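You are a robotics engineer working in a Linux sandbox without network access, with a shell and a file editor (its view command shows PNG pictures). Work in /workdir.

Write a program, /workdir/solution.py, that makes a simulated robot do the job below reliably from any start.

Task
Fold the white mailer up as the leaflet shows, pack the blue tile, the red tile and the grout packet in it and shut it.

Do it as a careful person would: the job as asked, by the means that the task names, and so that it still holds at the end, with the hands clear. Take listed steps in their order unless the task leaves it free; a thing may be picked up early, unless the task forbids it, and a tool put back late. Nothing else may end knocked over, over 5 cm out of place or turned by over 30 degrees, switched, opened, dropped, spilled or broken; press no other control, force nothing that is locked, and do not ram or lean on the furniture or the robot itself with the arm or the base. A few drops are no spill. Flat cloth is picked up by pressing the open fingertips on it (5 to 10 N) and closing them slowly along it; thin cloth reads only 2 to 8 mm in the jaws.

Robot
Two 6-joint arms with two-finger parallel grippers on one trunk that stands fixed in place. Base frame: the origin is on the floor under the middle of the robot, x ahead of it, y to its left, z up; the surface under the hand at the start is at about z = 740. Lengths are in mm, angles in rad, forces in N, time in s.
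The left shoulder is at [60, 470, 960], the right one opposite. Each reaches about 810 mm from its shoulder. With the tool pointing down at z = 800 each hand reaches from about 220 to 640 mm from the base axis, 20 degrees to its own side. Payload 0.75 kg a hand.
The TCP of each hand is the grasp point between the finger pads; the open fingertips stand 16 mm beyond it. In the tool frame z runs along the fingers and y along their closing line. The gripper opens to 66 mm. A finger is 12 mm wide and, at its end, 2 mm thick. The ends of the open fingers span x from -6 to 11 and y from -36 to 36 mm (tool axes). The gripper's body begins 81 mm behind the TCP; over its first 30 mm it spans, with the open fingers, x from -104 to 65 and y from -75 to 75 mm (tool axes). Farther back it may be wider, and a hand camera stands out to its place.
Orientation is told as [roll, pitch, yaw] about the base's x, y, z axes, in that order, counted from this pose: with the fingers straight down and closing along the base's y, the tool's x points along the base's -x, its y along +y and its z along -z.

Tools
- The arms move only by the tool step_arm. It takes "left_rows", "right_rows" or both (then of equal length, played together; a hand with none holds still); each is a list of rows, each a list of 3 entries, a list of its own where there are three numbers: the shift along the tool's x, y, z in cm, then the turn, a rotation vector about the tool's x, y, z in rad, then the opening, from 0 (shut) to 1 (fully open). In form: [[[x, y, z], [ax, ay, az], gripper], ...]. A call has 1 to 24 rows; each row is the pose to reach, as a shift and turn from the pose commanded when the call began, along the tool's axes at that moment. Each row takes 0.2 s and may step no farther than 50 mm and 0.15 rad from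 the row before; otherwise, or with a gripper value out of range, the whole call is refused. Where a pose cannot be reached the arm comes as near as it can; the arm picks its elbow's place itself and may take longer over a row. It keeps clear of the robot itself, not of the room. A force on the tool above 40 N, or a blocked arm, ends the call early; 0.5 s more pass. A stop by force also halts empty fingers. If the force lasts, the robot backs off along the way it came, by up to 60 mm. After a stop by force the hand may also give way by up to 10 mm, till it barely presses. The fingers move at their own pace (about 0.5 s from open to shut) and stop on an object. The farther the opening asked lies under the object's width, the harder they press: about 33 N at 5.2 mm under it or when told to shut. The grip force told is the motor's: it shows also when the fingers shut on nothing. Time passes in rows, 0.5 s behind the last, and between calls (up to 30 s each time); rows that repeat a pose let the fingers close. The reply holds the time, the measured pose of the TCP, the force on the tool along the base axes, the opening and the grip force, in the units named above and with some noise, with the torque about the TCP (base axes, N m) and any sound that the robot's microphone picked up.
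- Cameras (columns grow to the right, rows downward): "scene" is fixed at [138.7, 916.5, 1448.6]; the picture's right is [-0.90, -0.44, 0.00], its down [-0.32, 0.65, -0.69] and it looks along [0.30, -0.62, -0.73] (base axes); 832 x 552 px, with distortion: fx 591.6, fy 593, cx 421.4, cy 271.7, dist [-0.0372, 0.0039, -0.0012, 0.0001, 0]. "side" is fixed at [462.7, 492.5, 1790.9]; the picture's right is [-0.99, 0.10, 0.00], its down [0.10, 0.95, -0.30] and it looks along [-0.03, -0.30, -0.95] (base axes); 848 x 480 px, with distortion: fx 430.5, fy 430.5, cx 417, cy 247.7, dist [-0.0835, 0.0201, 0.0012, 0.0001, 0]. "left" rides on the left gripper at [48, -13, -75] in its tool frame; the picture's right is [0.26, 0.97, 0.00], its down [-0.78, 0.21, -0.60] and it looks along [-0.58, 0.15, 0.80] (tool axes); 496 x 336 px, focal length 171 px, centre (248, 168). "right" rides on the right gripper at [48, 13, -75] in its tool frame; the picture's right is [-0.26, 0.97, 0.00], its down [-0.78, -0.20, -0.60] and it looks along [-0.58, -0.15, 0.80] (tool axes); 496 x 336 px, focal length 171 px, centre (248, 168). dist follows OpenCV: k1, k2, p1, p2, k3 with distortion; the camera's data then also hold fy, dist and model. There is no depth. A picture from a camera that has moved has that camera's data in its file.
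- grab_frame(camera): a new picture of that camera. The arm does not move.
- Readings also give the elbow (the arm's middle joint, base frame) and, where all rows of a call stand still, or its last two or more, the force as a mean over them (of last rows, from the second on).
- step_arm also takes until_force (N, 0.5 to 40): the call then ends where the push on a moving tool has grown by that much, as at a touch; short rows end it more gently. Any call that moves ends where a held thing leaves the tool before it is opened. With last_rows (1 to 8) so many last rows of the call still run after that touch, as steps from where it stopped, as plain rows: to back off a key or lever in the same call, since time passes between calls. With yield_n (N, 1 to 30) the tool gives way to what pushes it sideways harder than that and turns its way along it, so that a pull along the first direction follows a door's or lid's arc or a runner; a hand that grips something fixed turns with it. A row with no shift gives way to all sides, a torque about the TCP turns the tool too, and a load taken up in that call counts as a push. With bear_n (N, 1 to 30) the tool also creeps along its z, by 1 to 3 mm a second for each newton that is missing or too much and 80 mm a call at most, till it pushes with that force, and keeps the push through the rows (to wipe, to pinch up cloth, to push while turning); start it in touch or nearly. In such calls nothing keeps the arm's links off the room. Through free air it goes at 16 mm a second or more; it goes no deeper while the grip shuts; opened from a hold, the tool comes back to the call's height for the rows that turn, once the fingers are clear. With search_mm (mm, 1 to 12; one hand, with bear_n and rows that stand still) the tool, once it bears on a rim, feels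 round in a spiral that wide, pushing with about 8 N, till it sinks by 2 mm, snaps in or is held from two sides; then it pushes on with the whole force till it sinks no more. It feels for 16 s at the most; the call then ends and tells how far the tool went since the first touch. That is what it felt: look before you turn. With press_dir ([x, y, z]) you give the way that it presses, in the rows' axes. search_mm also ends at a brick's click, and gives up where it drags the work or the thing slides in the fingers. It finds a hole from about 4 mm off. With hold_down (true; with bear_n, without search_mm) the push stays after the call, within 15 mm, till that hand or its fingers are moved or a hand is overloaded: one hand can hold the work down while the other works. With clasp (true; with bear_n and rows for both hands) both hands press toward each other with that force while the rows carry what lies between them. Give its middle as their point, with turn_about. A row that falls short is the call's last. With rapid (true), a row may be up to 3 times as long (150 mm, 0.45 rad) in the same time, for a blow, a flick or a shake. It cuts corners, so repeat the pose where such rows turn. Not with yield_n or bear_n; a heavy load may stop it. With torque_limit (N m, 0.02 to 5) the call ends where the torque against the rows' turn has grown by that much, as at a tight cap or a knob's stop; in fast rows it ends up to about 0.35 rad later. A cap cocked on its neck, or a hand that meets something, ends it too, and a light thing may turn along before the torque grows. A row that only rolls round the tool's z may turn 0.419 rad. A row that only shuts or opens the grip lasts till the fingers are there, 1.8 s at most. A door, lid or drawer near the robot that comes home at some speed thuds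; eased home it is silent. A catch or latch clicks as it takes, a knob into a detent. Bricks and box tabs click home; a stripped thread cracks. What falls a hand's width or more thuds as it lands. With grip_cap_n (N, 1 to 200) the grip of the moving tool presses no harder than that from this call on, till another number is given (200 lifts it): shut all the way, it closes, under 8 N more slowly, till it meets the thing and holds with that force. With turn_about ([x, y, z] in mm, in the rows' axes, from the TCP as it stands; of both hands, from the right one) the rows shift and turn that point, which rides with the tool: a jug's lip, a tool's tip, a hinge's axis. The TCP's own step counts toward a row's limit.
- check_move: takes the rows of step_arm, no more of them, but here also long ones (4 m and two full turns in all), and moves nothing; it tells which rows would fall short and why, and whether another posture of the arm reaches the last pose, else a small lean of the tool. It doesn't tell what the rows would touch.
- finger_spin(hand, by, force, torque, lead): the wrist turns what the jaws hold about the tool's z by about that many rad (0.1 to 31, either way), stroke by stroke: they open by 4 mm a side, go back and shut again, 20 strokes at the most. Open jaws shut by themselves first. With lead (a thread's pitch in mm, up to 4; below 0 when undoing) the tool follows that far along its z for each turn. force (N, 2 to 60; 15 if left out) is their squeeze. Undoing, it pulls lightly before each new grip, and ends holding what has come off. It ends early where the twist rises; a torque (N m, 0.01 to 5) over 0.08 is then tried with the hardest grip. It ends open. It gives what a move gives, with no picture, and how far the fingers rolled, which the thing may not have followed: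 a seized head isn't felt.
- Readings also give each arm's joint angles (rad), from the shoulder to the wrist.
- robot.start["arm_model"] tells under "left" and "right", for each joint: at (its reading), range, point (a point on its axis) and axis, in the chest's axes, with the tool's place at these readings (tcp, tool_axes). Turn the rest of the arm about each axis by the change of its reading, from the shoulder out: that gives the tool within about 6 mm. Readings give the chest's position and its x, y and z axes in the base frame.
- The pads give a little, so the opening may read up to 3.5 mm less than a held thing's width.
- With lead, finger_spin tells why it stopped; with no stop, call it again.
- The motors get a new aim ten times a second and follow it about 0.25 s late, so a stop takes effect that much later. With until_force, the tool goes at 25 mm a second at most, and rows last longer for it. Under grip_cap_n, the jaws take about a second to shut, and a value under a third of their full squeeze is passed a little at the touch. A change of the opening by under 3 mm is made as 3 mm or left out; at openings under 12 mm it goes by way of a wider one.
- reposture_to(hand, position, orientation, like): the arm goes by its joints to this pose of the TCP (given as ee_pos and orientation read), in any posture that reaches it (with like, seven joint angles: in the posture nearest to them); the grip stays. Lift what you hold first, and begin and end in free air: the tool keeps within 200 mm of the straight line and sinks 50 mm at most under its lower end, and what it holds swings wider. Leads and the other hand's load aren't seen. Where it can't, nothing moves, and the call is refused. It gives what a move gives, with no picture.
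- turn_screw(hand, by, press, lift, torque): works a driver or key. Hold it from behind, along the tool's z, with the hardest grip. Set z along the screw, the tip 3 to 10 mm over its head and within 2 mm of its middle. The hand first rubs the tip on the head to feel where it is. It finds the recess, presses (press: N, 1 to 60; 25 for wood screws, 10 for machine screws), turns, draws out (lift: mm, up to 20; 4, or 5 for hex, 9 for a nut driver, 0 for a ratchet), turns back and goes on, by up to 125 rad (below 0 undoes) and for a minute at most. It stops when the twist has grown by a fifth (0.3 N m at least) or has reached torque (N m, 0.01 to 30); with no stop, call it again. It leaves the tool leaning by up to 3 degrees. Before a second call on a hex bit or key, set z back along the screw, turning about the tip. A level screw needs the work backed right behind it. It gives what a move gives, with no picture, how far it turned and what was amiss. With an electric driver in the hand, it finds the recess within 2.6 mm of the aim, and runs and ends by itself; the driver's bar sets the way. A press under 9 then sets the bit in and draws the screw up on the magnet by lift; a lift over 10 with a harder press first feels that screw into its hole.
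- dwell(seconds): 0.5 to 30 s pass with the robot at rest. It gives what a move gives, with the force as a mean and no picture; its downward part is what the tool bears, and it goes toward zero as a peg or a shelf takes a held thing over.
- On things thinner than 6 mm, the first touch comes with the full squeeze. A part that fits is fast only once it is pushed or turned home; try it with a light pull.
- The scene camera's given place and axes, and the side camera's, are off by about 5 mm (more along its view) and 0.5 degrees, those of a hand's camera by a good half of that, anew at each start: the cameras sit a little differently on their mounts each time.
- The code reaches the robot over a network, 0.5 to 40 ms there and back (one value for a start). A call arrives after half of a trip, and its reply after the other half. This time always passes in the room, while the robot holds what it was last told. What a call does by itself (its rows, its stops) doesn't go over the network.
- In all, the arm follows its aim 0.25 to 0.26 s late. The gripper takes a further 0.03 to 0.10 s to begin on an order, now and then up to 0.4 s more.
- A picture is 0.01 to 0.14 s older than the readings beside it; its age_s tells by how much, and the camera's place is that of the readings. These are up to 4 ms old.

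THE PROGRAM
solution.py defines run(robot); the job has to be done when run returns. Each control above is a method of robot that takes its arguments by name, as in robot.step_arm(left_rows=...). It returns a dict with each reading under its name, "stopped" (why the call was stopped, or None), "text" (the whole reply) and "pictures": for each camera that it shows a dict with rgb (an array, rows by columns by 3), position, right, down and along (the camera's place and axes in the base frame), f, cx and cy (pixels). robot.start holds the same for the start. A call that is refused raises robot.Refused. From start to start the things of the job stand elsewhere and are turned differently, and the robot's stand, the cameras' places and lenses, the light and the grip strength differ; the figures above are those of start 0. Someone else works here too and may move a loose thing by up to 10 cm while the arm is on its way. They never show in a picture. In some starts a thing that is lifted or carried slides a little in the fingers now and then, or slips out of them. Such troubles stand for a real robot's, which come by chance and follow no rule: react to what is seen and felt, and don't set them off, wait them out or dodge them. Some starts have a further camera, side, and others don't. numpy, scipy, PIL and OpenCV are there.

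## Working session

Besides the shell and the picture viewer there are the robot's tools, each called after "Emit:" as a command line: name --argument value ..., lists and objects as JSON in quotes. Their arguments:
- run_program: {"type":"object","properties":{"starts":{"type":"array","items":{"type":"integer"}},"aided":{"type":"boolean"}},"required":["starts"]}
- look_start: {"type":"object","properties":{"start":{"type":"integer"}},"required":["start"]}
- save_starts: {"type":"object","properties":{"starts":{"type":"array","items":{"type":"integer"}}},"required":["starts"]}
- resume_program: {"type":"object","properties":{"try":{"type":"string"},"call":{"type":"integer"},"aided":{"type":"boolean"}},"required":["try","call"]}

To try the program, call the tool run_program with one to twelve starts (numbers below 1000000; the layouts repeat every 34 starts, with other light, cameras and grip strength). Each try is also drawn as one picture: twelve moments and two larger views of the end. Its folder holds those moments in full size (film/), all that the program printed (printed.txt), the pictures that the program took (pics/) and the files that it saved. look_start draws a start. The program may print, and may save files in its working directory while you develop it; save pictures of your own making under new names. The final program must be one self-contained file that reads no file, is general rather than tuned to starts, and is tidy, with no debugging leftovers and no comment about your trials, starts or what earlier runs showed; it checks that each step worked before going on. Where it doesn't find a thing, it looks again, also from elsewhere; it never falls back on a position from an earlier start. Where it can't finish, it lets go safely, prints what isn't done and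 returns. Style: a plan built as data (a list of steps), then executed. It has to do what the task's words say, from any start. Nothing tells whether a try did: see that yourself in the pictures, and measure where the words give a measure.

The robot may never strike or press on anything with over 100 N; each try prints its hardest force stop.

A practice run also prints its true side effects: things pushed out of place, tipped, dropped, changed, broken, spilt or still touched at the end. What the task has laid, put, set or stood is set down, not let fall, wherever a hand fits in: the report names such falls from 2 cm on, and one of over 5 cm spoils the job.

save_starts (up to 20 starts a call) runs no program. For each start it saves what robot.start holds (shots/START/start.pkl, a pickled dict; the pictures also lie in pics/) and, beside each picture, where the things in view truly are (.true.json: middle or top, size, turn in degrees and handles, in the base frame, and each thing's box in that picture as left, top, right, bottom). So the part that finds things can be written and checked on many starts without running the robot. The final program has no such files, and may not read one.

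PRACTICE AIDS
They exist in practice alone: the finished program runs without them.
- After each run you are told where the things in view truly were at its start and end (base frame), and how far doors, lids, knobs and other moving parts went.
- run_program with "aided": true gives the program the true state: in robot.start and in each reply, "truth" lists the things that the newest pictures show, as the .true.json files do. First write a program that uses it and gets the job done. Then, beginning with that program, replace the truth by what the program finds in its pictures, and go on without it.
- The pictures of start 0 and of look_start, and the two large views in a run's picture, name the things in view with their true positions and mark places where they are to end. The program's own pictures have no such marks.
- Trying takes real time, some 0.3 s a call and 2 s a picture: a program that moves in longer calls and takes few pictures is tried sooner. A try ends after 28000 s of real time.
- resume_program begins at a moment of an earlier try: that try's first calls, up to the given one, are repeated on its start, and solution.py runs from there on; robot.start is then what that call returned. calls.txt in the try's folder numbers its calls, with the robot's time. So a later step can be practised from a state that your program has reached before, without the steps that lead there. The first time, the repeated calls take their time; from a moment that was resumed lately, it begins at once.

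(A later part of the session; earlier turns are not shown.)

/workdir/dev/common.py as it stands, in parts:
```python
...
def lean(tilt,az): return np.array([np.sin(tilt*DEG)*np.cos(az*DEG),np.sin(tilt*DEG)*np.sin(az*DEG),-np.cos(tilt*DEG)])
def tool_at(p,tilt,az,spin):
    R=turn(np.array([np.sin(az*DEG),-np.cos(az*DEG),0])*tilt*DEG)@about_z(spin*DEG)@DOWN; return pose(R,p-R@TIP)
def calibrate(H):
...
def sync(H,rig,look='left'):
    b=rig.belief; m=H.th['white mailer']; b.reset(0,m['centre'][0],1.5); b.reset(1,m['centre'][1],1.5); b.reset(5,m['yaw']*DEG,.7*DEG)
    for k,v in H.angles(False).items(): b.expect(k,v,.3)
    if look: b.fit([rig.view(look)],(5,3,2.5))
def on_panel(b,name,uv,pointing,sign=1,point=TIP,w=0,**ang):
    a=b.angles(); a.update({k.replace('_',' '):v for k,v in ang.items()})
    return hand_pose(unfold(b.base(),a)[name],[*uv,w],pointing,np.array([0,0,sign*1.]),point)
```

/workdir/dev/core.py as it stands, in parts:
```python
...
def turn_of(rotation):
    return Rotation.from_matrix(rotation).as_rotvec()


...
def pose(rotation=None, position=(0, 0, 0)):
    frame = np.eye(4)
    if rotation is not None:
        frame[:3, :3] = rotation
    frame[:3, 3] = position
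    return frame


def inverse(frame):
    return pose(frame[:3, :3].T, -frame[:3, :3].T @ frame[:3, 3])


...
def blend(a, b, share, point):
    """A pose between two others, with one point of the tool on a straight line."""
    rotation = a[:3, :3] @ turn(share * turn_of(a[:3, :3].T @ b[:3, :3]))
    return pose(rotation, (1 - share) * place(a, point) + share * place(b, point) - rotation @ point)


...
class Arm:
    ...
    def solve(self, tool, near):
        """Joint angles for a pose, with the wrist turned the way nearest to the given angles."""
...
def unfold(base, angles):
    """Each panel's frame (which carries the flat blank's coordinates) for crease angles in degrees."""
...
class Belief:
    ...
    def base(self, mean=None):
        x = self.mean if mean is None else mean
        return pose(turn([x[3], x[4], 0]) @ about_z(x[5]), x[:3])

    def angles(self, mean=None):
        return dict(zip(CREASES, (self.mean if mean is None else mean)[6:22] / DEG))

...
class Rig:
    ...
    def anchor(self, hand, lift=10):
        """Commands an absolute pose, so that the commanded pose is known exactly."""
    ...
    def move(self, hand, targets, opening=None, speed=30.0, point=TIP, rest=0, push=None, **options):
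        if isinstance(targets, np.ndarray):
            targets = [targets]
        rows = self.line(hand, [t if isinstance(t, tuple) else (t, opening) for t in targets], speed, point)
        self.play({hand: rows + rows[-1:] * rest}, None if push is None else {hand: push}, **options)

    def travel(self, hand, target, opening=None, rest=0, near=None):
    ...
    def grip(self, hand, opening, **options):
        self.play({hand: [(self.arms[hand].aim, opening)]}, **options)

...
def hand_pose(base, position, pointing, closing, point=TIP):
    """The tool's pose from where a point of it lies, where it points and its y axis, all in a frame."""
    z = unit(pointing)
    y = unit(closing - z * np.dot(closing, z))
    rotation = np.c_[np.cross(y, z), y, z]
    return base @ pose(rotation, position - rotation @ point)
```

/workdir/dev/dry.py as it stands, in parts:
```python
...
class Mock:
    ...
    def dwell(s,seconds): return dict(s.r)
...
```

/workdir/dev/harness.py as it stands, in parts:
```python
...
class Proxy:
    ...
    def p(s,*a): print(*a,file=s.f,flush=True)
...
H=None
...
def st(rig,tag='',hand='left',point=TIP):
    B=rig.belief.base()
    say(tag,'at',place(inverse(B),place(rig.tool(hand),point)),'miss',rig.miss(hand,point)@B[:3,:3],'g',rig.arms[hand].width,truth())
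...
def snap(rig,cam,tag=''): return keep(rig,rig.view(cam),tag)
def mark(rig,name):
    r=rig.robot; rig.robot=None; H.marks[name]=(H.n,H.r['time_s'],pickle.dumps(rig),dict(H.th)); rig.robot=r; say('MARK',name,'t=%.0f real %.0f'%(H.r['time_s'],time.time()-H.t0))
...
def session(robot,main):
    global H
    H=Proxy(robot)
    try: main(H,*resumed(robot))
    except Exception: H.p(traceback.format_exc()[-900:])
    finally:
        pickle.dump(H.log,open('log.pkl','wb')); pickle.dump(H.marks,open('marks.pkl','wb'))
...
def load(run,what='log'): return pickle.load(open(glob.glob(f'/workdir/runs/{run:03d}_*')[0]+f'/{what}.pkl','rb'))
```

```bash
cd /workdir/dev; python3 - <<'E'
import json,glob,numpy as np
seen={}
for n in range(34):
    th={}
    for f in glob.glob(f'/workdir/shots/{n}/pics/*.true.json'):
        for t in json.load(open(f))['things']: th[t['name']]=t
    m=th['white mailer']; a=np.radians(m['yaw']); R=np.array([[np.cos(a),np.sin(a)],[-np.sin(a),np.cos(a)]])
    for k,t in th.items():
        if 'moves' in t: seen.setdefault(k,[]).append((t['shut_open'],[list(np.round(R@(np.array(h[:2])-m['centre'][:2]))) for h in t.get('handles',[])]))
for k,v in seen.items(): print(k,v[0][0],np.mean([x[1] for x in v],0).round())
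E
python3 - <<'E'
import cv2
im=cv2.imread('/workdir/start0/pics/000_scene.png')
import numpy as np
M=cv2.getPerspectiveTransform(np.float32([[20,183],[223,39],[321,184],[180,345]]),np.float32([[0,0],[900,0],[900,650],[0,650]]))
cv2.imwrite('/workdir/view/a.png',cv2.warpPerspective(im,M,(900,650),flags=cv2.INTER_CUBIC))
E
```

```text
white mailer front wall [90.0, 0.0] []
white mailer back wall [90.0, 0.0] []
white mailer right front ear [90.0, 0.0] [[142. -90.]]
white mailer right outer wall [90.0, 0.0] []
white mailer right inner wall [90.0, 0.0] [[228.   0.]]
white mailer left outer wall [90.0, 0.0] []
white mailer left front ear [90.0, 0.0] [[-143.  -90.]]
white mailer right wall top [90.0, 0.0] []
white mailer right back ear [90.0, 0.0] [[142.  89.]]
white mailer left back ear [90.0, 0.0] [[-142.   89.]]
white mailer lid [90.0, 0.0] []
white mailer left wall top [90.0, 0.0] []
white mailer left lid wing [90.0, 0.0] [[-139.  202.]]
white mailer right lid wing [90.0, 0.0] [[140. 203.]]
white mailer left inner wall [90.0, 0.0] [[-228.   -0.]]
white mailer tuck flap [90.0, 0.0] [[ -2. 302.]]
```

View /workdir/view/a.png

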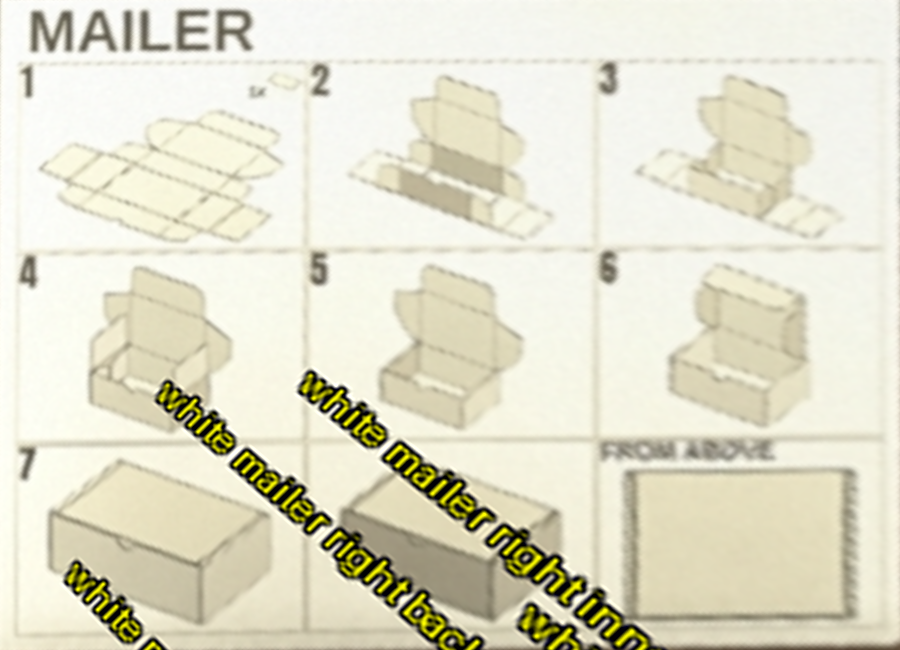

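```bash
cd /workdir/dev; cat > exp.py <<'E'
from common import *
def run(robot): session(robot,main)
def main(H,rig,at):
    if rig is None: rig=calibrate(H)
    b=rig.belief; B=b.base()
    IN=np.array([3,-27.6,16.])
    P=lambda w,t=0: hand_pose(b.base(),[-93.4,-88,w],lean(t,0),[-1,0,0],IN)
    rig.travel('left',P(60),66); sync(H,rig); rig.move('left',[P(10,1.4),P(0,1.4)],speed=5); rig.move('left',P(0,1.4),push=[0,0,-4])
    rig.move('left',P(0,1.4),53,push=[0,0,-4])
    for t in (25,45,65):
        rig.move('left',P(0,-t),speed=4,push=[0,0,-3],point=IN); snap(rig,'left'); st(rig,'roll',point=IN)
    mark(rig,'rolled')
    rig.grip('left',66); st(rig,'open'); rig.move('left',[P(70,-65),P(90,0)]); snap(rig,'left'); st(rig,'free')
    for s in (2,10,30): H.dwell(seconds=s); st(rig,'dwell')
    mark(rig,'free')
E
python3 dry.py 1 8 cal
```

```text
call 36
dry ok t=92
```

Emit:
resume_program --try "008_start1" --call 36 --aided true

```text
start 1: the program ran to its end; ended at 89 s after 10 calls; force stops 0; side effects: sample box left front ear is still touched; picture: runs/011_start1/film.png
truly, at the start (base frame, mm): white mailer middle [390.0, 321.0, 741.0], turned -90.0 degrees; blue tile middle [459.0, 5.0, 757.0], turned -127.0 degrees; white mailer inside top [394.0, 321.0, 742.0], turned -90.0 degrees; red tile middle [525.0, -48.0, 757.0], turned -127.0 degrees; grout packet middle [591.0, -101.0, 758.0], turned -132.0 degrees; white mailer front wall middle [296.0, 321.0, 741.0], turned to 0.0 degrees (shut 90.0, open 0.0); white mailer right outer wall middle [390.0, 191.0, 741.0], turned to 0.0 degrees (shut 90.0, open 0.0); white mailer back wall middle [486.0, 320.0, 741.0], turned to -0.0 degrees (shut 90.0, open 0.0); white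 mailer right front ear middle [296.0, 201.0, 741.0], turned to -0.0 degrees (shut 90.0, open 0.0); white mailer right back ear middle [483.0, 200.0, 741.0], turned to 0.0 degrees (shut 90.0, open 0.0); white mailer right wall top middle [390.0, 155.0, 741.0], turned to 0.0 degrees (shut 90.0, open 0.0); white mailer left outer wall middle [391.0, 451.0, 741.0], turned to -0.0 degrees (shut 90.0, open 0.0); white mailer right inner wall middle [389.0, 119.0, 741.0], turned to 0.0 degrees (shut 90.0, open 0.0); white mailer left front ear middle [298.0, 442.0, 741.0], turned to -0.0 degrees (shut 90.0, open 0.0); white mailer left back ear middle [485.0, 441.0, 741.0], turned to 0.0 degrees (shut 90.0, open 0.0); white mailer lid middle [579.0, 320.0, 741.0], turned to 0.0 degrees (shut 90.0, open 0.0)
truly, at the end (base frame, mm): white mailer middle [391.0, 320.0, 741.0], turned -90.0 degrees; blue tile middle [459.0, 5.0, 757.0], turned -127.0 degrees; white mailer inside top [395.0, 320.0, 742.0], turned -90.0 degrees; red tile middle [525.0, -48.0, 757.0], turned -127.0 degrees; grout packet middle [591.0, -101.0, 758.0], turned -132.0 degrees; white mailer left front ear middle [298.0, 442.0, 741.0], turned to 0.0 degrees (shut 90.0, open 0.0); white mailer left outer wall middle [392.0, 450.0, 741.0], turned to 0.0 degrees (shut 90.0, open 0.0); white mailer front wall middle [296.0, 321.0, 741.0], turned to -0.0 degrees (shut 90.0, open 0.0); white mailer left wall top middle [392.0, 486.0, 741.0], turned to 0.0 degrees (shut 90.0, open 0.0); white mailer left inner wall middle [392.0, 522.0, 741.0], turned to -0.0 degrees (shut 90.0, open 0.0); white mailer left back ear middle [485.0, 440.0, 741.0], turned to 0.0 degrees (shut 90.0, open 0.0); white mailer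 back wall middle [486.0, 319.0, 741.0], turned to -0.0 degrees (shut 90.0, open 0.0); white mailer right front ear middle [296.0, 200.0, 741.0], turned to 0.0 degrees (shut 90.0, open 0.0); white mailer right outer wall middle [390.0, 190.0, 741.0], turned to -0.0 degrees (shut 90.0, open 0.0); white mailer left lid wing middle [582.0, 432.0, 741.0], turned to 0.0 degrees (shut 90.0, open 0.0); white mailer right wall top middle [389.0, 154.0, 741.0], turned to 0.0 degrees (shut 90.0, open 0.0)
truly, parts that move: white mailer front wall turns from 90 (shut) to 0 (open) degrees: 0 at the start, 0 to 0 on the way, -0 at the end; white mailer right outer wall turns from 90 (shut) to 0 (open) degrees: 0 at the start, 0 to 0 on the way, -0 at the end; white mailer back wall turns from 90 (shut) to 0 (open) degrees: -0 at the start, -0 to -0 on the way, -0 at the end; white mailer right front ear turns from 90 (shut) to 0 (open) degrees: -0 at the start, -0 to -0 on the way, 0 at the end; white mailer right back ear turns from 90 (shut) to 0 (open) degrees: 0 at the start, 0 to 0 on the way, 0 at the end; white mailer right wall top turns from 90 (shut) to 0 (open) degrees: 0 at the start, 0 to 0 on the way, 0 at the end; white mailer left outer wall turns from 90 (shut) to 0 (open) degrees: -0 at the start, -0 to -0 on the way, 0 at the end; white mailer right inner wall turns from 90 (shut) to 0 (open) degrees: 0 at the start, 0 to 0 on the way, 0 at the end
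```

```bash
cd /workdir; ./last 4 .6
```

```text
08:58
36 resumed 008_start1 cal 0.6
43 roll at [-94.1 -87.9   2. ] miss [ 0.7 -0.1 -2. ] g 54.7 | T 391 320 741 -90 t0 lfe=26
45 roll at [-93.2 -88.    2.2] miss [-0.2  0.  -2.2] g 54.4 | T 391 320 741 -90 t0 lfe=46
  > 46 stopped in row 3 (left hand): the held thing left the tool; the commanded pose is now the measured one
Traceback (most recent call last):
  File "/workdir/dev/harness.py", line 55, in session
    try: main(H,*resumed(robot))
         ~~~~^^^^^^^^^^^^^^^^^^^
  File "/workdir/dev/exp.py", line 11, in main
    rig.move('left',P(0,-t),speed=4,push=[0,0,-3],point=IN); snap(rig,'left'); st(rig,'roll',point=IN)
    ~~~~~~~~^^^^^^^^^^^^^^^^^^^^^^^^^^^^^^^^^^^^^^^^^^^^^^^
  File "/workdir/dev/core.py", line 666, in move
    self.play({hand: rows + rows[-1:] * rest}, None if push is None else {hand: push}, **options)
    ~~~~~~~~~^^^^^^^^^^^^^^^^^^^^^^^^^^^^^^^^^^^^^^^^^^^^^^^^^^^^^^^^^^^^^^^^^^^^^^^^^^^^^^^^^^^^
  File "/workdir/dev/core.py", line 660, in play
    raise Failure("a move was stopped: " + reply["stopped"])
core.Failure: a move was stopped: stopped in row 3 (left hand): the held thing left the tool; the commanded pose is now the measured one
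```

```bash
cd /workdir; ls runs/011_start1/film; python3 - <<'E'
import cv2,glob,numpy as np
fs=sorted(glob.glob('/workdir/runs/011_start1/film/*'))
ims=[cv2.imread(f) for f in fs]
print([i.shape for i in ims])
E
```

```text
00_75s.png
01_75s.png
02_81s.png
03_81s.png
04_81s.png
05_81s.png
06_88s.png
07_88s.png
08_88s.png
09_88s.png
10_89s.png
11_89s.png
[(400, 640, 3), (400, 640, 3), (400, 640, 3), (400, 640, 3), (400, 640, 3), (400, 640, 3), (400, 640, 3), (400, 640, 3), (400, 640, 3), (400, 640, 3), (400, 640, 3), (400, 640, 3)]
```

View /workdir/runs/011_start1/film.png

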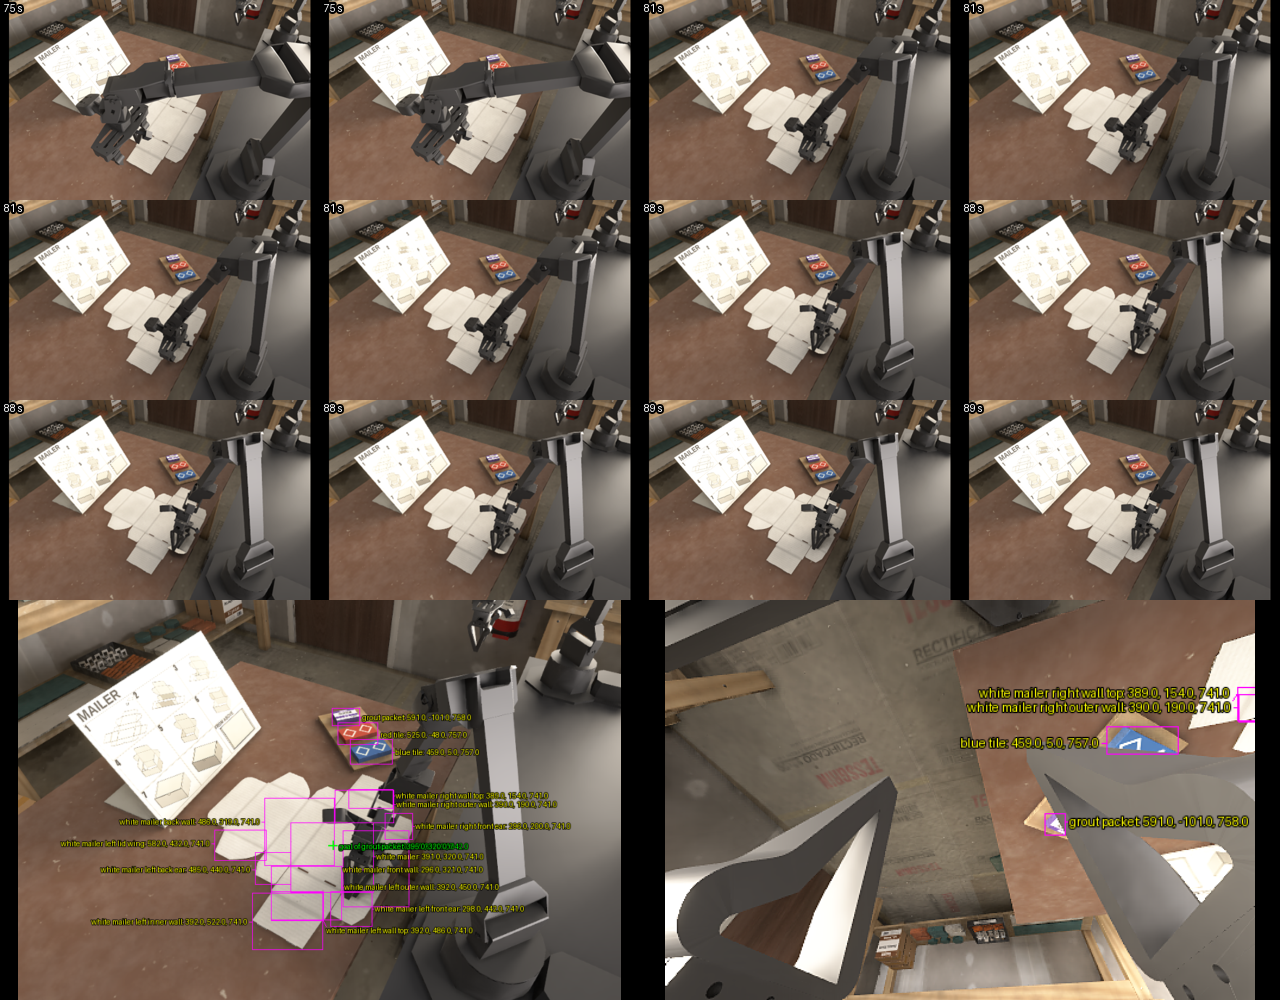

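```bash
cd /workdir/dev; cat > exp.py <<'E'
from common import *
def run(robot): session(robot,main)
def main(H,rig,at):
    if rig is None: rig=calibrate(H)
    b=rig.belief; B=b.base()
    IN=np.array([3,-28,16.])
    P=lambda w,t=0: hand_pose(b.base(),[0,-61,w],lean(t,90),[0,-1,0],IN)
    LF=np.array([3,35.3,16])
    D=[-np.cos(35*DEG),0,-np.sin(35*DEG)]
    R=lambda u,w: on_panel(b,'right front ear',(u,-102),D,-1,LF,w,front=35)
    rig.travel('right',R(185,20),66)
    rig.travel('left',P(60),66); sync(H,rig); rig.move('left',[P(10,1.4),P(0,1.4)],speed=5); rig.move('left',P(0,1.4),push=[0,0,-4])
    rig.move('left',P(0,1.4),54,push=[0,0,-4])
    for t in (35,):
        rig.move('left',P(0,-t),speed=4,push=[0,0,-3],point=IN); snap(rig,'left'); st(rig,'roll',point=IN)
    rig.move('right',[R(165,-10),R(135,-10)],speed=10); snap(rig,'right'); 
    G=on_panel(b,'right front ear',(138,-102),[-1,0,-.3],-1,front=35,right_front_ear=18)
    rig.move('right',[(blend(R(135,-10),G,s,TIP),66*(1-s)) for s in np.linspace(0,1,12)],speed=10); snap(rig,'right'); st(rig,'grip','right')
    rig.grip('left',66); rig.move('left',[P(70,-35),P(120,0)]); snap(rig,'left'); st(rig,'free'); snap(rig,'scene'); st(rig,'free')
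    mark(rig,'held')
E
python3 dry.py 1 8 cal
```

```text
call 36
  File "/workdir/dev/harness.py", line 55, in session
    try: main(H,*resumed(robot))
         ~~~~^^^^^^^^^^^^^^^^^^^
  File "/workdir/dev/exp.py", line 16, in main
    rig.move('right',[R(165,-10),R(135,-10)],speed=10); snap(rig,'right');
    ~~~~~~~~^^^^^^^^^^^^^^^^^^^^^^^^^^^^^^^^^^^^^^^^^^
  File "/workdir/dev/core.py", line 666, in move
    self.play({hand: rows + rows[-1:] * rest}, None if push is None else {hand: push}, **options)
    ~~~~~~~~~^^^^^^^^^^^^^^^^^^^^^^^^^^^^^^^^^^^^^^^^^^^^^^^^^^^^^^^^^^^^^^^^^^^^^^^^^^^^^^^^^^^^
  File "/workdir/dev/core.py", line 631, in play
    raise Failure(f"the {hand} arm cannot reach that far")
core.Failure: the right arm cannot reach that far
```

```bash
cd /workdir/dev; python3 - <<'E'
import json,glob,numpy as np
for n in range(34):
    th={}
    for f in glob.glob(f'/workdir/shots/{n}/pics/*.true.json'):
        for t in json.load(open(f))['things']: th[t['name']]=t
    m=th['white mailer']; s=th.get('sample board') or th.get('red tile')
    bl=th.get('blue tile',{'centre':[0,0]}); g=th.get('grout packet',{'centre':[0,0]})
    print(n,'%d %d %d | %d %d %d | b %d %d g %d %d'%(*m['centre'][:2],m['yaw'],*s['centre'][:2],s['yaw'],*bl['centre'][:2],*g['centre'][:2]) if s else m['centre'])
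E
```

```text
0 350 358 -59 | 421 -68 -148 | b 375 4 g 466 -140
1 390 321 -90 | 525 -48 -127 | b 459 5 g 591 -101
2 321 255 -92 | 449 -155 -1 | b 444 -240 g 454 -70
3 294 215 -119 | 494 -178 154 | b 532 -102 g 456 -255
4 347 235 -98 | 423 -173 13 | b 442 -256 g 404 -91
5 388 224 -92 | 528 -156 -31 | b 483 -228 g 572 -84
6 353 398 -99 | 534 4 -37 | b 483 -64 g 584 72
7 353 249 -73 | 467 -164 -102 | b 385 -144 g 550 -185
8 386 381 -102 | 524 4 173 | b 535 88 g 514 -80
9 407 283 -77 | 454 -156 69 | b 534 -186 g 375 -126
10 378 314 -69 | 418 -27 83 | b 502 -40 g 335 -13
11 293 261 -84 | 376 -109 51 | b 442 -162 g 310 -56
12 373 329 -92 | 419 -60 140 | b 476 3 g 361 -123
13 366 317 -58 | 543 -131 49 | b 605 -189 g 480 -74
14 372 258 -103 | 456 -127 170 | b 470 -43 g 442 -211
15 339 361 -125 | 525 -9 124 | b 596 39 g 455 -57
16 448 349 -77 | 391 -54 176 | b 400 31 g 383 -138
17 381 207 -56 | 443 -99 65 | b 520 -135 g 366 -63
18 367 382 -113 | 366 1 -164 | b 343 82 g 390 -81
19 453 278 -54 | 472 -173 -84 | b 387 -181 g 556 -164
20 400 218 -62 | 545 -214 -63 | b 470 -253 g 621 -175
21 341 223 -127 | 525 -164 -14 | b 502 -246 g 548 -83
22 335 269 -62 | 421 -38 95 | b 506 -31 g 337 -45
23 338 276 -72 | 480 -104 168 | b 501 -22 g 460 -187
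24 377 331 -60 | 470 -72 73 | b 551 -97 g 389 -47
25 303 216 -123 | 422 -173 -133 | b 360 -114 g 484 -231
26 383 390 -58 | 420 -49 -2 | b 418 -134 g 422 36
27 323 251 -85 | 487 -163 -130 | b 422 -109 g 552 -218
28 334 290 -88 | 444 -100 115 | b 521 -64 g 366 -135
29 328 202 -94 | 496 -144 59 | b 567 -191 g 425 -98
30 357 188 -62 | 461 -221 -155 | b 426 -144 g 497 -298
31 334 155 -123 | 556 -100 60 | b 629 -143 g 482 -57
32 385 296 -96 | 372 -111 -164 | b 348 -29 g 395 -192
33 385 282 -58 | 429 -111 -51 | b 364 -165 g 495 -57
```

```bash
cd /workdir/dev; python3 dry.py 29
```

```text
dry ok t=99
```

Emit:
run_program --starts '[29]' --aided true

```text
start 29: the program ran to its end; ended at 103 s after 51 calls; force stops 0; side effects: none; picture: runs/012_start29/film.png
truly, at the start (base frame, mm): white mailer middle [328.0, 202.0, 741.0], turned -94.0 degrees; blue tile middle [567.0, -191.0, 757.0], turned 59.0 degrees; white mailer inside top [332.0, 202.0, 742.0], turned -94.0 degrees; red tile middle [496.0, -144.0, 757.0], turned 59.0 degrees; grout packet middle [425.0, -98.0, 758.0], turned 54.0 degrees; white mailer back wall middle [423.0, 195.0, 741.0], turned to -0.0 degrees (shut 90.0, open 0.0); white mailer left back ear middle [431.0, 315.0, 741.0], turned to 0.0 degrees (shut 90.0, open 0.0); white mailer lid middle [516.0, 188.0, 741.0], turned to 0.0 degrees (shut 90.0, open 0.0); white mailer left outer wall middle [338.0, 332.0, 741.0], turned to -0.0 degrees (shut 90.0, open 0.0); white mailer left lid wing middle [527.0, 301.0, 741.0], turned to 0.0 degrees (shut 90.0, open 0.0); white mailer right back ear middle [412.0, 75.0, 741.0], turned to 0.0 degrees (shut 90.0, open 0.0); white mailer left wall top middle [341.0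, 368.0, 741.0], turned to 0.0 degrees (shut 90.0, open 0.0); white mailer right lid wing middle [509.0, 74.0, 741.0], turned to 0.0 degrees (shut 90.0, open 0.0); white mailer front wall middle [234.0, 210.0, 741.0], turned to 0.0 degrees (shut 90.0, open 0.0); white mailer right outer wall middle [318.0, 73.0, 741.0], turned to 0.0 degrees (shut 90.0, open 0.0); white mailer left inner wall middle [344.0, 404.0, 741.0], turned to 0.0 degrees (shut 90.0, open 0.0)
truly, at the end (base frame, mm): white mailer middle [328.0, 202.0, 741.0], turned -94.0 degrees; blue tile middle [567.0, -191.0, 757.0], turned 59.0 degrees; white mailer inside top [332.0, 202.0, 742.0], turned -94.0 degrees; red tile middle [496.0, -144.0, 757.0], turned 59.0 degrees; grout packet middle [425.0, -98.0, 758.0], turned 54.0 degrees; white mailer right front ear middle [225.0, 89.0, 741.0], turned to -0.0 degrees (shut 90.0, open 0.0); white mailer right wall top middle [315.0, 37.0, 741.0], turned to 0.0 degrees (shut 90.0, open 0.0); white mailer right outer wall middle [318.0, 73.0, 741.0], turned to 0.0 degrees (shut 90.0, open 0.0); white mailer right inner wall middle [312.0, 1.0, 741.0], turned to 0.0 degrees (shut 90.0, open 0.0); white mailer front wall middle [234.0, 210.0, 741.0], turned to 0.0 degrees (shut 90.0, open 0.0); white mailer right back ear middle [412.0, 75.0, 741.0], turned to 0.0 degrees (shut 90.0, open 0.0); white mailer left front ear middle [244.0, 330.0, 741.0], turned to -0.0 degrees (shut 90.0, open 0.0); white mailer left outer wall middle [338.0, 332.0, 741.0], turned to -0.0 degrees (shut 90.0, open 0.0); white mailer back wall middle [423.0, 195.0, 741.0], turned to -0.0 degrees (shut 90.0, open 0.0); white mailer left wall top middle [341.0, 368.0, 741.0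], turned to 0.0 degrees (shut 90.0, open 0.0); white mailer left back ear middle [431.0, 315.0, 741.0], turned to 0.0 degrees (shut 90.0, open 0.0)
truly, parts that move: white mailer back wall turns from 90 (shut) to 0 (open) degrees: -0 at the start, -0 to -0 on the way, -0 at the end; white mailer left back ear turns from 90 (shut) to 0 (open) degrees: 0 at the start, 0 to 0 on the way, 0 at the end; white mailer lid turns from 90 (shut) to 0 (open) degrees: 0 at the start, 0 to 0 on the way, 0 at the end; white mailer left outer wall turns from 90 (shut) to 0 (open) degrees: -0 at the start, -0 to -0 on the way, -0 at the end; white mailer left lid wing turns from 90 (shut) to 0 (open) degrees: 0 at the start, 0 to 0 on the way, 0 at the end; white mailer right back ear turns from 90 (shut) to 0 (open) degrees: 0 at the start, 0 to 0 on the way, 0 at the end; white mailer left wall top turns from 90 (shut) to 0 (open) degrees: 0 at the start, 0 to 0 on the way, 0 at the end; white mailer right lid wing turns from 90 (shut) to 0 (open) degrees: 0 at the start, 0 to 0 on the way, 0 at the end
```

```bash
cd /workdir; ./last 3 .8
```

```text
09:03
21 mount [-0.4 -3.  -0.3] [ 0.  0. -0.]
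21 [100, 99, 100, 100, 100, 97, 100] [-0.3 -1.9 -1.2] [-0.  -0.1  0.1  0.2  0.1 -0.   0.1  0.5  2.7]
31 mount [-0.1 -1.9 -2.8] [ 0.1 -0.2 -0.1]
31 [100, 98, 99, 97] [ 5.  -0.2  0.5] [-0.2 -0.1 -0.1 -0.2  0.2  0.2  0.3  1.2 -2.5]
34 [np.float64(1.0), np.float64(1.0)]
35  E 328 202 -94.3  (366/366) | T 328 202 741 -94 t0 
35 MARK cal t=78 real 44
  > 39 left hand out of reach, approached as far as the arm can: row 9 (row 9: the arm would meet the robot's body; short by 4.0 mm and 0.0 rad)
43 roll at [  0.5 -57.4  23.4] miss [ -0.5  -3.6 -23.4] g 54.1 | T 328 202 741 -94 t0 
47 grip at [135.2 -87.5  36.2] miss [ 0.6  0.8 -0.6] g 0.0 | T 328 202 741 -94 t0 
50 free at [  1.6 -86.7 143.2] miss [ -1.6  -2.3 -23.2] g 66.0 | T 328 202 741 -94 t0 
51 free at [  1.6 -86.7 143.2] miss [ -1.6  -2.3 -23.2] g 66.0 | T 328 202 741 -94 t0 
51 MARK held t=103 real 59
```

Emit:
run_program --starts '[5]' --aided true

```text
start 5: the program ran to its end; ended at 107 s after 52 calls; force stops 0; side effects: none; picture: runs/013_start5/film.png
truly, at the start (base frame, mm): white mailer middle [388.0, 224.0, 741.0], turned -92.0 degrees; blue tile middle [483.0, -228.0, 757.0], turned -29.0 degrees; white mailer inside top [392.0, 223.0, 742.0], turned -92.0 degrees; red tile middle [528.0, -156.0, 757.0], turned -29.0 degrees; grout packet middle [572.0, -84.0, 758.0], turned -34.0 degrees; sample board middle [528.0, -156.0, 744.0], turned -31.0 degrees; white mailer right inner wall middle [380.0, 22.0, 741.0], turned to 0.0 degrees (shut 90.0, open 0.0); white mailer right front ear middle [290.0, 106.0, 741.0], turned to -0.0 degrees (shut 90.0, open 0.0); white mailer front wall middle [293.0, 227.0, 741.0], turned to 0.0 degrees (shut 90.0, open 0.0); white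 mailer right outer wall middle [383.0, 94.0, 741.0], turned to 0.0 degrees (shut 90.0, open 0.0); white mailer right wall top middle [381.0, 57.0, 741.0], turned to 0.0 degrees (shut 90.0, open 0.0); white mailer right back ear middle [477.0, 99.0, 741.0], turned to 0.0 degrees (shut 90.0, open 0.0); white mailer back wall middle [483.0, 220.0, 741.0], turned to -0.0 degrees (shut 90.0, open 0.0); white mailer left front ear middle [299.0, 348.0, 741.0], turned to -0.0 degrees (shut 90.0, open 0.0); white mailer left outer wall middle [392.0, 353.0, 741.0], turned to -0.0 degrees (shut 90.0, open 0.0); white mailer left wall top middle [394.0, 390.0, 741.0], turned to 0.0 degrees (shut 90.0, open 0.0)
truly, at the end (base frame, mm): white mailer middle [394.0, 221.0, 741.0], turned -92.0 degrees; blue tile middle [483.0, -228.0, 757.0], turned -29.0 degrees; white mailer inside top [398.0, 221.0, 742.0], turned -92.0 degrees; red tile middle [528.0, -156.0, 757.0], turned -29.0 degrees; grout packet middle [572.0, -84.0, 758.0], turned -34.0 degrees; white mailer right front ear middle [296.0, 104.0, 745.0], turned to 0.5 degrees (shut 90.0, open 0.0); white mailer right outer wall middle [389.0, 91.0, 741.0], turned to 0.1 degrees (shut 90.0, open 0.0); white mailer right wall top middle [387.0, 55.0, 741.0], turned to -0.0 degrees (shut 90.0, open 0.0); white mailer right inner wall middle [386.0, 19.0, 741.0], turned to -0.0 degrees (shut 90.0, open 0.0); white mailer front wall middle [300.0, 225.0, 745.0], turned to 6.8 degrees (shut 90.0, open 0.0); white mailer left front ear middle [306.0, 345.0, 745.0], turned to 0.3 degrees (shut 90.0, open 0.0); white mailer right back ear middle [482.0, 96.0, 741.0], turned to 0.1 degrees (shut 90.0, open 0.0); white mailer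 left outer wall middle [400.0, 351.0, 741.0], turned to 0.2 degrees (shut 90.0, open 0.0); white mailer left wall top middle [401.0, 387.0, 741.0], turned to -0.0 degrees (shut 90.0, open 0.0); white mailer back wall middle [489.0, 217.0, 741.0], turned to -0.1 degrees (shut 90.0, open 0.0); white mailer left inner wall middle [403.0, 423.0, 741.0], turned to -0.0 degrees (shut 90.0, open 0.0)
truly, parts that move: white mailer right inner wall turns from 90 (shut) to 0 (open) degrees: 0 at the start, 0 to 0 on the way, -0 at the end; white mailer right front ear turns from 90 (shut) to 0 (open) degrees: -0 at the start, -0 to 0.5 on the way, 0.5 at the end; white mailer front wall turns from 90 (shut) to 0 (open) degrees: 0 at the start, 0 to 6.8 on the way, 6.8 at the end; white mailer right outer wall turns from 90 (shut) to 0 (open) degrees: 0 at the start, 0 to 0.2 on the way, 0.1 at the end; white mailer right wall top turns from 90 (shut) to 0 (open) degrees: 0 at the start, 0 to 0 on the way, -0 at the end; white mailer right back ear turns from 90 (shut) to 0 (open) degrees: 0 at the start, 0 to 0.1 on the way, 0.1 at the end; white mailer back wall turns from 90 (shut) to 0 (open) degrees: -0 at the start, -1.1 to -0 on the way, -0.1 at the end; white mailer left front ear turns from 90 (shut) to 0 (open) degrees: -0 at the start, -0 to 0.3 on the way, 0.3 at the end
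```

```bash
cd /workdir; ./last 3 .8
```

```text
09:05
21 mount [ 3.1  1.4 -2.6] [ 0.   0.  -0.2]
21 [98, 100, 100, 100, 98, 96, 100] [-3.7  1.2 -0.1] [-0.1 -0.1  0.2  0.3  0.   0.1 -1.4 -1.2  0.1]
32 mount [-4.2 -1.2 -1.9] [ 0.2  0.1 -0. ]
32 [95, 97, 99, 93] [-1.9  3.1  0.4] [-0.   0.1  0.3  0.7  0.1 -0.3 -3.  -0.7  2.6]
35 [np.float64(0.99), np.float64(0.99)]
36  E 388 224 -92.1  (366/369) | T 388 224 741 -92 t0 
36 MARK cal t=81 real 44
44 roll at [ -0.5 -58.8   2.3] miss [ 0.5 -2.2 -2.3] g 52.3 | T 391 222 741 -92 t0 F=6
48 grip at [136.1 -88.2  36.9] miss [-0.3  1.6 -1.3] g 0.0 | T 391 222 741 -92 t0 F=6
51 free at [  0.8 -89.4 120. ] miss [-0.8  0.4 -0. ] g 65.9 | T 394 221 741 -92 t0 F=7
52 free at [  0.8 -89.4 120. ] miss [-0.8  0.4 -0. ] g 65.9 | T 394 221 741 -92 t0 F=7
52 MARK held t=107 real 67
```

View /workdir/view/sheet.png

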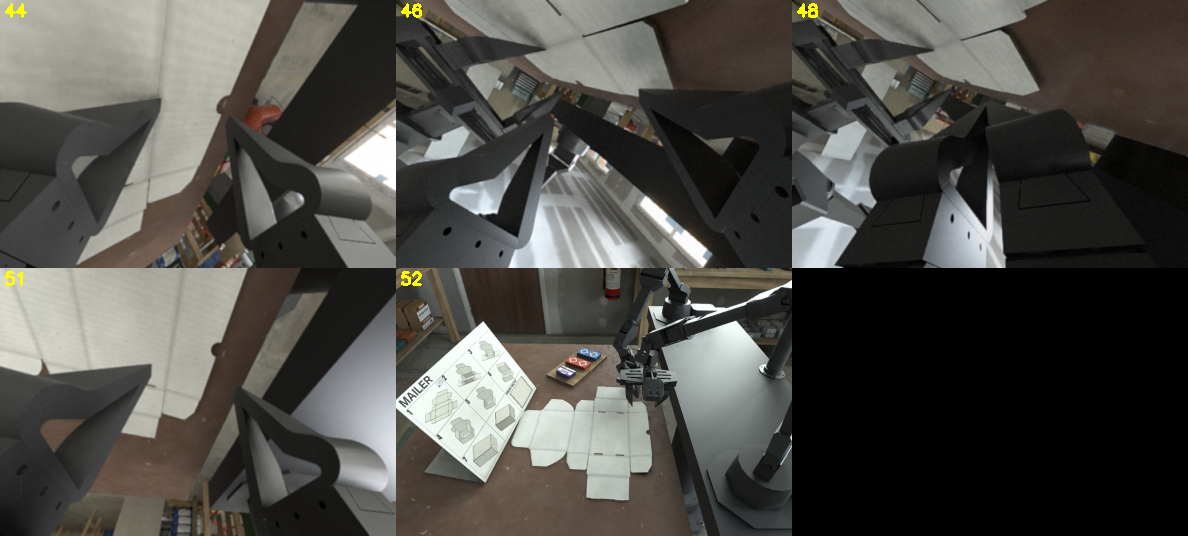

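```bash
cd /workdir/dev; cat >> common.py <<'E'
def along(b,name,uv,d,sign=1,point=TIP,w=0,**ang):
    """tool on a panel, pointing as near to d (box frame) as the panel's plane allows"""
    a=b.angles(); a.update({k.replace('_',' '):v for k,v in ang.items()})
    F=unfold(b.base(),a)[name]; p=(b.base()[:3,:3]@np.array(d,float))@F[:3,:3]; p[2]=0
    return hand_pose(F,[*uv,w],p,np.array([0,0,sign*1.]),point)
E
cat > exp.py <<'E'
from common import *
def run(robot): session(robot,main)
def main(H,rig,at):
    b=rig.belief; sync(H,rig); B=b.base()
    rig.move('left',pose(DOWN,[420,330,950]))
    LF=np.array([3,35.3,16])
    D=[-np.cos(38*DEG),0,-np.sin(38*DEG)]
    R=lambda u,w: hand_pose(B,[u,-106,w],D,[0,0,-1.],LF)
    rig.move('right',[R(165,20)],66); rig.move('right',[R(160,1),R(140,1)],speed=6); snap(rig,'right'); st(rig,'under','right',LF)
    d=[-np.cos(50*DEG),0,-np.sin(50*DEG)]
    G=lambda f,e: along(b,'right front ear',(136,-106),d,-1,front=f,right_front_ear=e)
    rig.move('right',[(blend(R(140,1),G(15,25),s,TIP),66*(1-s)) for s in np.linspace(0,1,8)],speed=10,rest=2); snap(rig,'right'); st(rig,'grip','right')
    rig.move('right',[G(15+75*s,25*(1-s)) for s in np.linspace(0,1,16)]); snap(rig,'right'); st(rig,'90','right')
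    rig.grip('right',66); st(rig,'open','right'); rig.move('right',pose(None,B[:3,0]*40)@G(90,0)); snap(rig,'right'); st(rig,'free','right')
    for s in (2,10,30): H.dwell(seconds=s); st(rig,'dwell')
    mark(rig,'f90')
    for goal in (90,120,135):
        sync(H,rig); a=b.angles()['front']
        K=lambda a,u=0,v=0: along(b,'front',(50+u,-114+v),d,-1,front=a)
        rig.move('right',[K(a,120,-40),K(a,25,-40)],30); rig.move('right',K(a),speed=10); rig.grip('right',0)
        rig.move('right',[K(x) for x in np.linspace(a,goal,int(abs(goal-a)/5)+2)]); st(rig,'held','right')
        rig.grip('right',66); rig.move('right',K(goal,20,-40),speed=10); snap(rig,'right'); st(rig,'free','right'); H.dwell(seconds=10); st(rig,'10s','right')
    H.dwell(seconds=30); st(rig,'40s')
    mark(rig,'f135')
E
python3 dry.py 5 13 held
```

```text
call 52
  File "/workdir/dev/harness.py", line 55, in session
    try: main(H,*resumed(robot))
         ~~~~^^^^^^^^^^^^^^^^^^^
  File "/workdir/dev/exp.py", line 20, in main
    rig.move('right',[K(a,120,-40),K(a,25,-40)],30); rig.move('right',K(a),speed=10); rig.grip('right',0)
                                                     ~~~~~~~~^^^^^^^^^^^^^^^^^^^^^^^
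  File "/workdir/dev/core.py", line 666, in move
    self.play({hand: rows + rows[-1:] * rest}, None if push is None else {hand: push}, **options)
    ~~~~~~~~~^^^^^^^^^^^^^^^^^^^^^^^^^^^^^^^^^^^^^^^^^^^^^^^^^^^^^^^^^^^^^^^^^^^^^^^^^^^^^^^^^^^^
  File "/workdir/dev/core.py", line 631, in play
    raise Failure(f"the {hand} arm cannot reach that far")
core.Failure: the right arm cannot reach that far
```

Emit:
resume_program --try "013_start5" --call 52 --aided true

```text
start 5: the program ran to its end; ended at 173 s after 19 calls; force stops 0; side effects: none; picture: runs/014_start5/film.png
truly, at the start (base frame, mm): white mailer middle [388.0, 224.0, 741.0], turned -92.0 degrees; blue tile middle [483.0, -228.0, 757.0], turned -29.0 degrees; white mailer inside top [392.0, 223.0, 742.0], turned -92.0 degrees; red tile middle [528.0, -156.0, 757.0], turned -29.0 degrees; grout packet middle [572.0, -84.0, 758.0], turned -34.0 degrees; sample board middle [528.0, -156.0, 744.0], turned -31.0 degrees; white mailer right inner wall middle [380.0, 22.0, 741.0], turned to 0.0 degrees (shut 90.0, open 0.0); white mailer right front ear middle [290.0, 106.0, 741.0], turned to -0.0 degrees (shut 90.0, open 0.0); white mailer front wall middle [293.0, 227.0, 741.0], turned to 0.0 degrees (shut 90.0, open 0.0); white mailer right outer wall middle [383.0, 94.0, 741.0], turned to 0.0 degrees (shut 90.0, open 0.0); white mailer right wall top middle [381.0, 57.0, 741.0], turned to 0.0 degrees (shut 90.0, open 0.0); white mailer right back ear middle [477.0, 99.0, 741.0], turned to 0.0 degrees (shut 90.0, open 0.0); white mailer back wall middle [483.0, 220.0, 741.0], turned to -0.0 degrees (shut 90.0, open 0.0); white mailer left front ear middle [299.0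, 348.0, 741.0], turned to -0.0 degrees (shut 90.0, open 0.0); white mailer left outer wall middle [392.0, 353.0, 741.0], turned to -0.0 degrees (shut 90.0, open 0.0); white mailer left wall top middle [394.0, 390.0, 741.0], turned to 0.0 degrees (shut 90.0, open 0.0)
truly, at the end (base frame, mm): white mailer middle [395.0, 230.0, 741.0], turned -94.0 degrees; blue tile middle [483.0, -228.0, 757.0], turned -29.0 degrees; white mailer inside top [399.0, 229.0, 742.0], turned -94.0 degrees; red tile middle [528.0, -156.0, 757.0], turned -29.0 degrees; grout packet middle [572.0, -84.0, 758.0], turned -34.0 degrees; white mailer right front ear middle [293.0, 116.0, 745.0], turned to 0.5 degrees (shut 90.0, open 0.0); white mailer right wall top middle [382.0, 64.0, 741.0], turned to -0.0 degrees (shut 90.0, open 0.0); white mailer right inner wall middle [379.0, 28.0, 741.0], turned to -0.0 degrees (shut 90.0, open 0.0); white mailer right outer wall middle [385.0, 100.0, 741.0], turned to 0.1 degrees (shut 90.0, open 0.0); white mailer front wall middle [301.0, 237.0, 745.0], turned to 6.8 degrees (shut 90.0, open 0.0); white mailer left outer wall middle [405.0, 359.0, 741.0], turned to 0.2 degrees (shut 90.0, open 0.0); white mailer left wall top middle [408.0, 395.0, 741.0], turned to -0.0 degrees (shut 90.0, open 0.0); white mailer left back ear middle [497.0, 343.0, 741.0], turned to 0.0 degrees (shut 90.0, open 0.0); white mailer right back ear middle [479.0, 102.0, 741.0], turned to 0.1 degrees (shut 90.0, open 0.0); white mailer left inner wall middle [411.0, 431.0, 741.0], turned to -0.0 degrees (shut 90.0, open 0.0); white mailer left front ear middle [311.0, 357.0, 745.0], turned to 0.3 degrees (shut 90.0, open 0.0)
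truly, parts that move: white mailer right inner wall turns from 90 (shut) to 0 (open) degrees: 0 at the start, 0 to 0 on the way, -0 at the end; white mailer right front ear turns from 90 (shut) to 0 (open) degrees: -0 at the start, -0 to 0.5 on the way, 0.5 at the end; white mailer front wall turns from 90 (shut) to 0 (open) degrees: 0 at the start, 0 to 6.8 on the way, 6.8 at the end; white mailer right outer wall turns from 90 (shut) to 0 (open) degrees: 0 at the start, 0 to 0.2 on the way, 0.1 at the end; white mailer right wall top turns from 90 (shut) to 0 (open) degrees: 0 at the start, 0 to 0 on the way, -0 at the end; white mailer right back ear turns from 90 (shut) to 0 (open) degrees: 0 at the start, 0 to 0.1 on the way, 0.1 at the end; white mailer back wall turns from 90 (shut) to 0 (open) degrees: -0 at the start, -1.1 to -0 on the way, -0.1 at the end; white mailer left front ear turns from 90 (shut) to 0 (open) degrees: -0 at the start, -0 to 0.3 on the way, 0.3 at the end
```

```bash
cd /workdir; ./last 4 .6
```

```text
09:11
52 resumed 013_start5 held 0.9
57 under at [142.3 -98.3   2.6] miss [-2.3 -7.7 -1.6] g 65.9 | T 395 228 741 -94 t0 F=7
  > 58 right hand out of reach, approached as far as the arm can: row 4 (row 4: the arm would meet the robot's body; short by 5.0 mm and 0.035 rad)
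59 grip at [124.9 -93.   31.2] miss [ 7.1 -6.8 -1.3] g 37.8 | T 395 230 741 -94 t0 F=7
62 90 at [117.2 -66.2  51.7] miss [18.8  5.2 -5.9] g 0.0 | T 395 230 741 -94 t0 F=7
63 open at [117.  -65.6  51.6] miss [19.   4.6 -5.8] g 65.9 | T 395 230 741 -94 t0 F=7
65 free at [156.  -60.   55.9] miss [ 20.   -1.  -10.1] g 65.9 | T 395 230 741 -94 t0 F=7
66 dwell at [-109.7   19.6  194.7] miss [-0.  -0.3 -0.7] g 65.9 | T 395 230 741 -94 t0 F=7
67 dwell at [-109.7   19.6  194.7] miss [-0.  -0.3 -0.7] g 65.9 | T 395 230 741 -94 t0 F=7
68 dwell at [-109.7   19.6  194.7] miss [-0.  -0.3 -0.7] g 65.9 | T 395 230 741 -94 t0 F=7
68 MARK f90 t=169 real 31
  > 70 right hand out of reach, approached as far as the arm can: row 17 (row 17: the arm would meet the robot's body; short by 7.0 mm and 0.105 rad)
  > 71 right hand out of reach, approached as far as the arm can: row 1 (row 1: the arm would meet the robot's body; short by 24.0 mm and 0.0 rad)
Traceback (most recent call last):
  File "/workdir/dev/harness.py", line 55, in session
    try: main(H,*resumed(robot))
         ~~~~^^^^^^^^^^^^^^^^^^^
  File "/workdir/dev/exp.py", line 20, in main
    rig.move('right',[K(a,120,-40),K(a,25,-40)],30); rig.move('right',K(a),speed=10); rig.grip('right',0)
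                                                     ~~~~~~~~^^^^^^^^^^^^^^^^^^^^^^^
  File "/workdir/dev/core.py", line 666, in move
    self.play({hand: rows + rows[-1:] * rest}, None if push is None else {hand: push}, **options)
    ~~~~~~~~~^^^^^^^^^^^^^^^^^^^^^^^^^^^^^^^^^^^^^^^^^^^^^^^^^^^^^^^^^^^^^^^^^^^^^^^^^^^^^^^^^^^^
  File "/workdir/dev/core.py", line 631, in play
    raise Failure(f"the {hand} arm cannot reach that far")
core.Failure: the right arm cannot reach that far
```

```bash
cd /workdir/dev; cp exp.py exp_crease.py; cat > exp.py <<'E'
from common import *
import re
def run(robot): session(robot,main)
def row(arm,M,g=1.): s=inverse(arm.command)@M; return [(s[:3,3]/10).tolist(),turn_of(s[:3,:3]).tolist(),g]
def main(H,rig,at):
    rig=Rig(H); rng=np.random.default_rng(0); out=[]
    for h in rig.arms: rig.anchor(h)
    for hand,other,s in (('left','right',1),('right','left',-1)):
        rig.travel(other,pose(DOWN,[350,-s*650,1000])); rig.travel(hand,pose(DOWN,[450,s*150,900]),rest=2); arm=rig.arms[hand]
        k=0
        while k<150:
            y=rng.uniform(100,450) if s>0 else rng.uniform(-250,150); z=rng.uniform(745,900); t=rng.uniform(0,70); az=rng.uniform(-180,180); sp=rng.uniform(-170,170)
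            A=tool_at(np.array([440,y,z]),t,az,sp); B=tool_at(np.array([100,y,z]),t,az,sp)
            q=arm.solve(A,arm.aim)
            if (q<LOWER).any() or (q>UPPER).any(): continue
            k+=1; r=H.rb.check_move(**{hand+'_rows':[row(arm,A),row(arm,B)]}); out.append((hand,A,B,r['text'],{a:b for a,b in r.items() if a!='text'}))
    pickle.dump(out,open('probe.pkl','wb'))
    for o in out[:5]: H.p(o[3],o[4])
E
```

```text
(no output)
```

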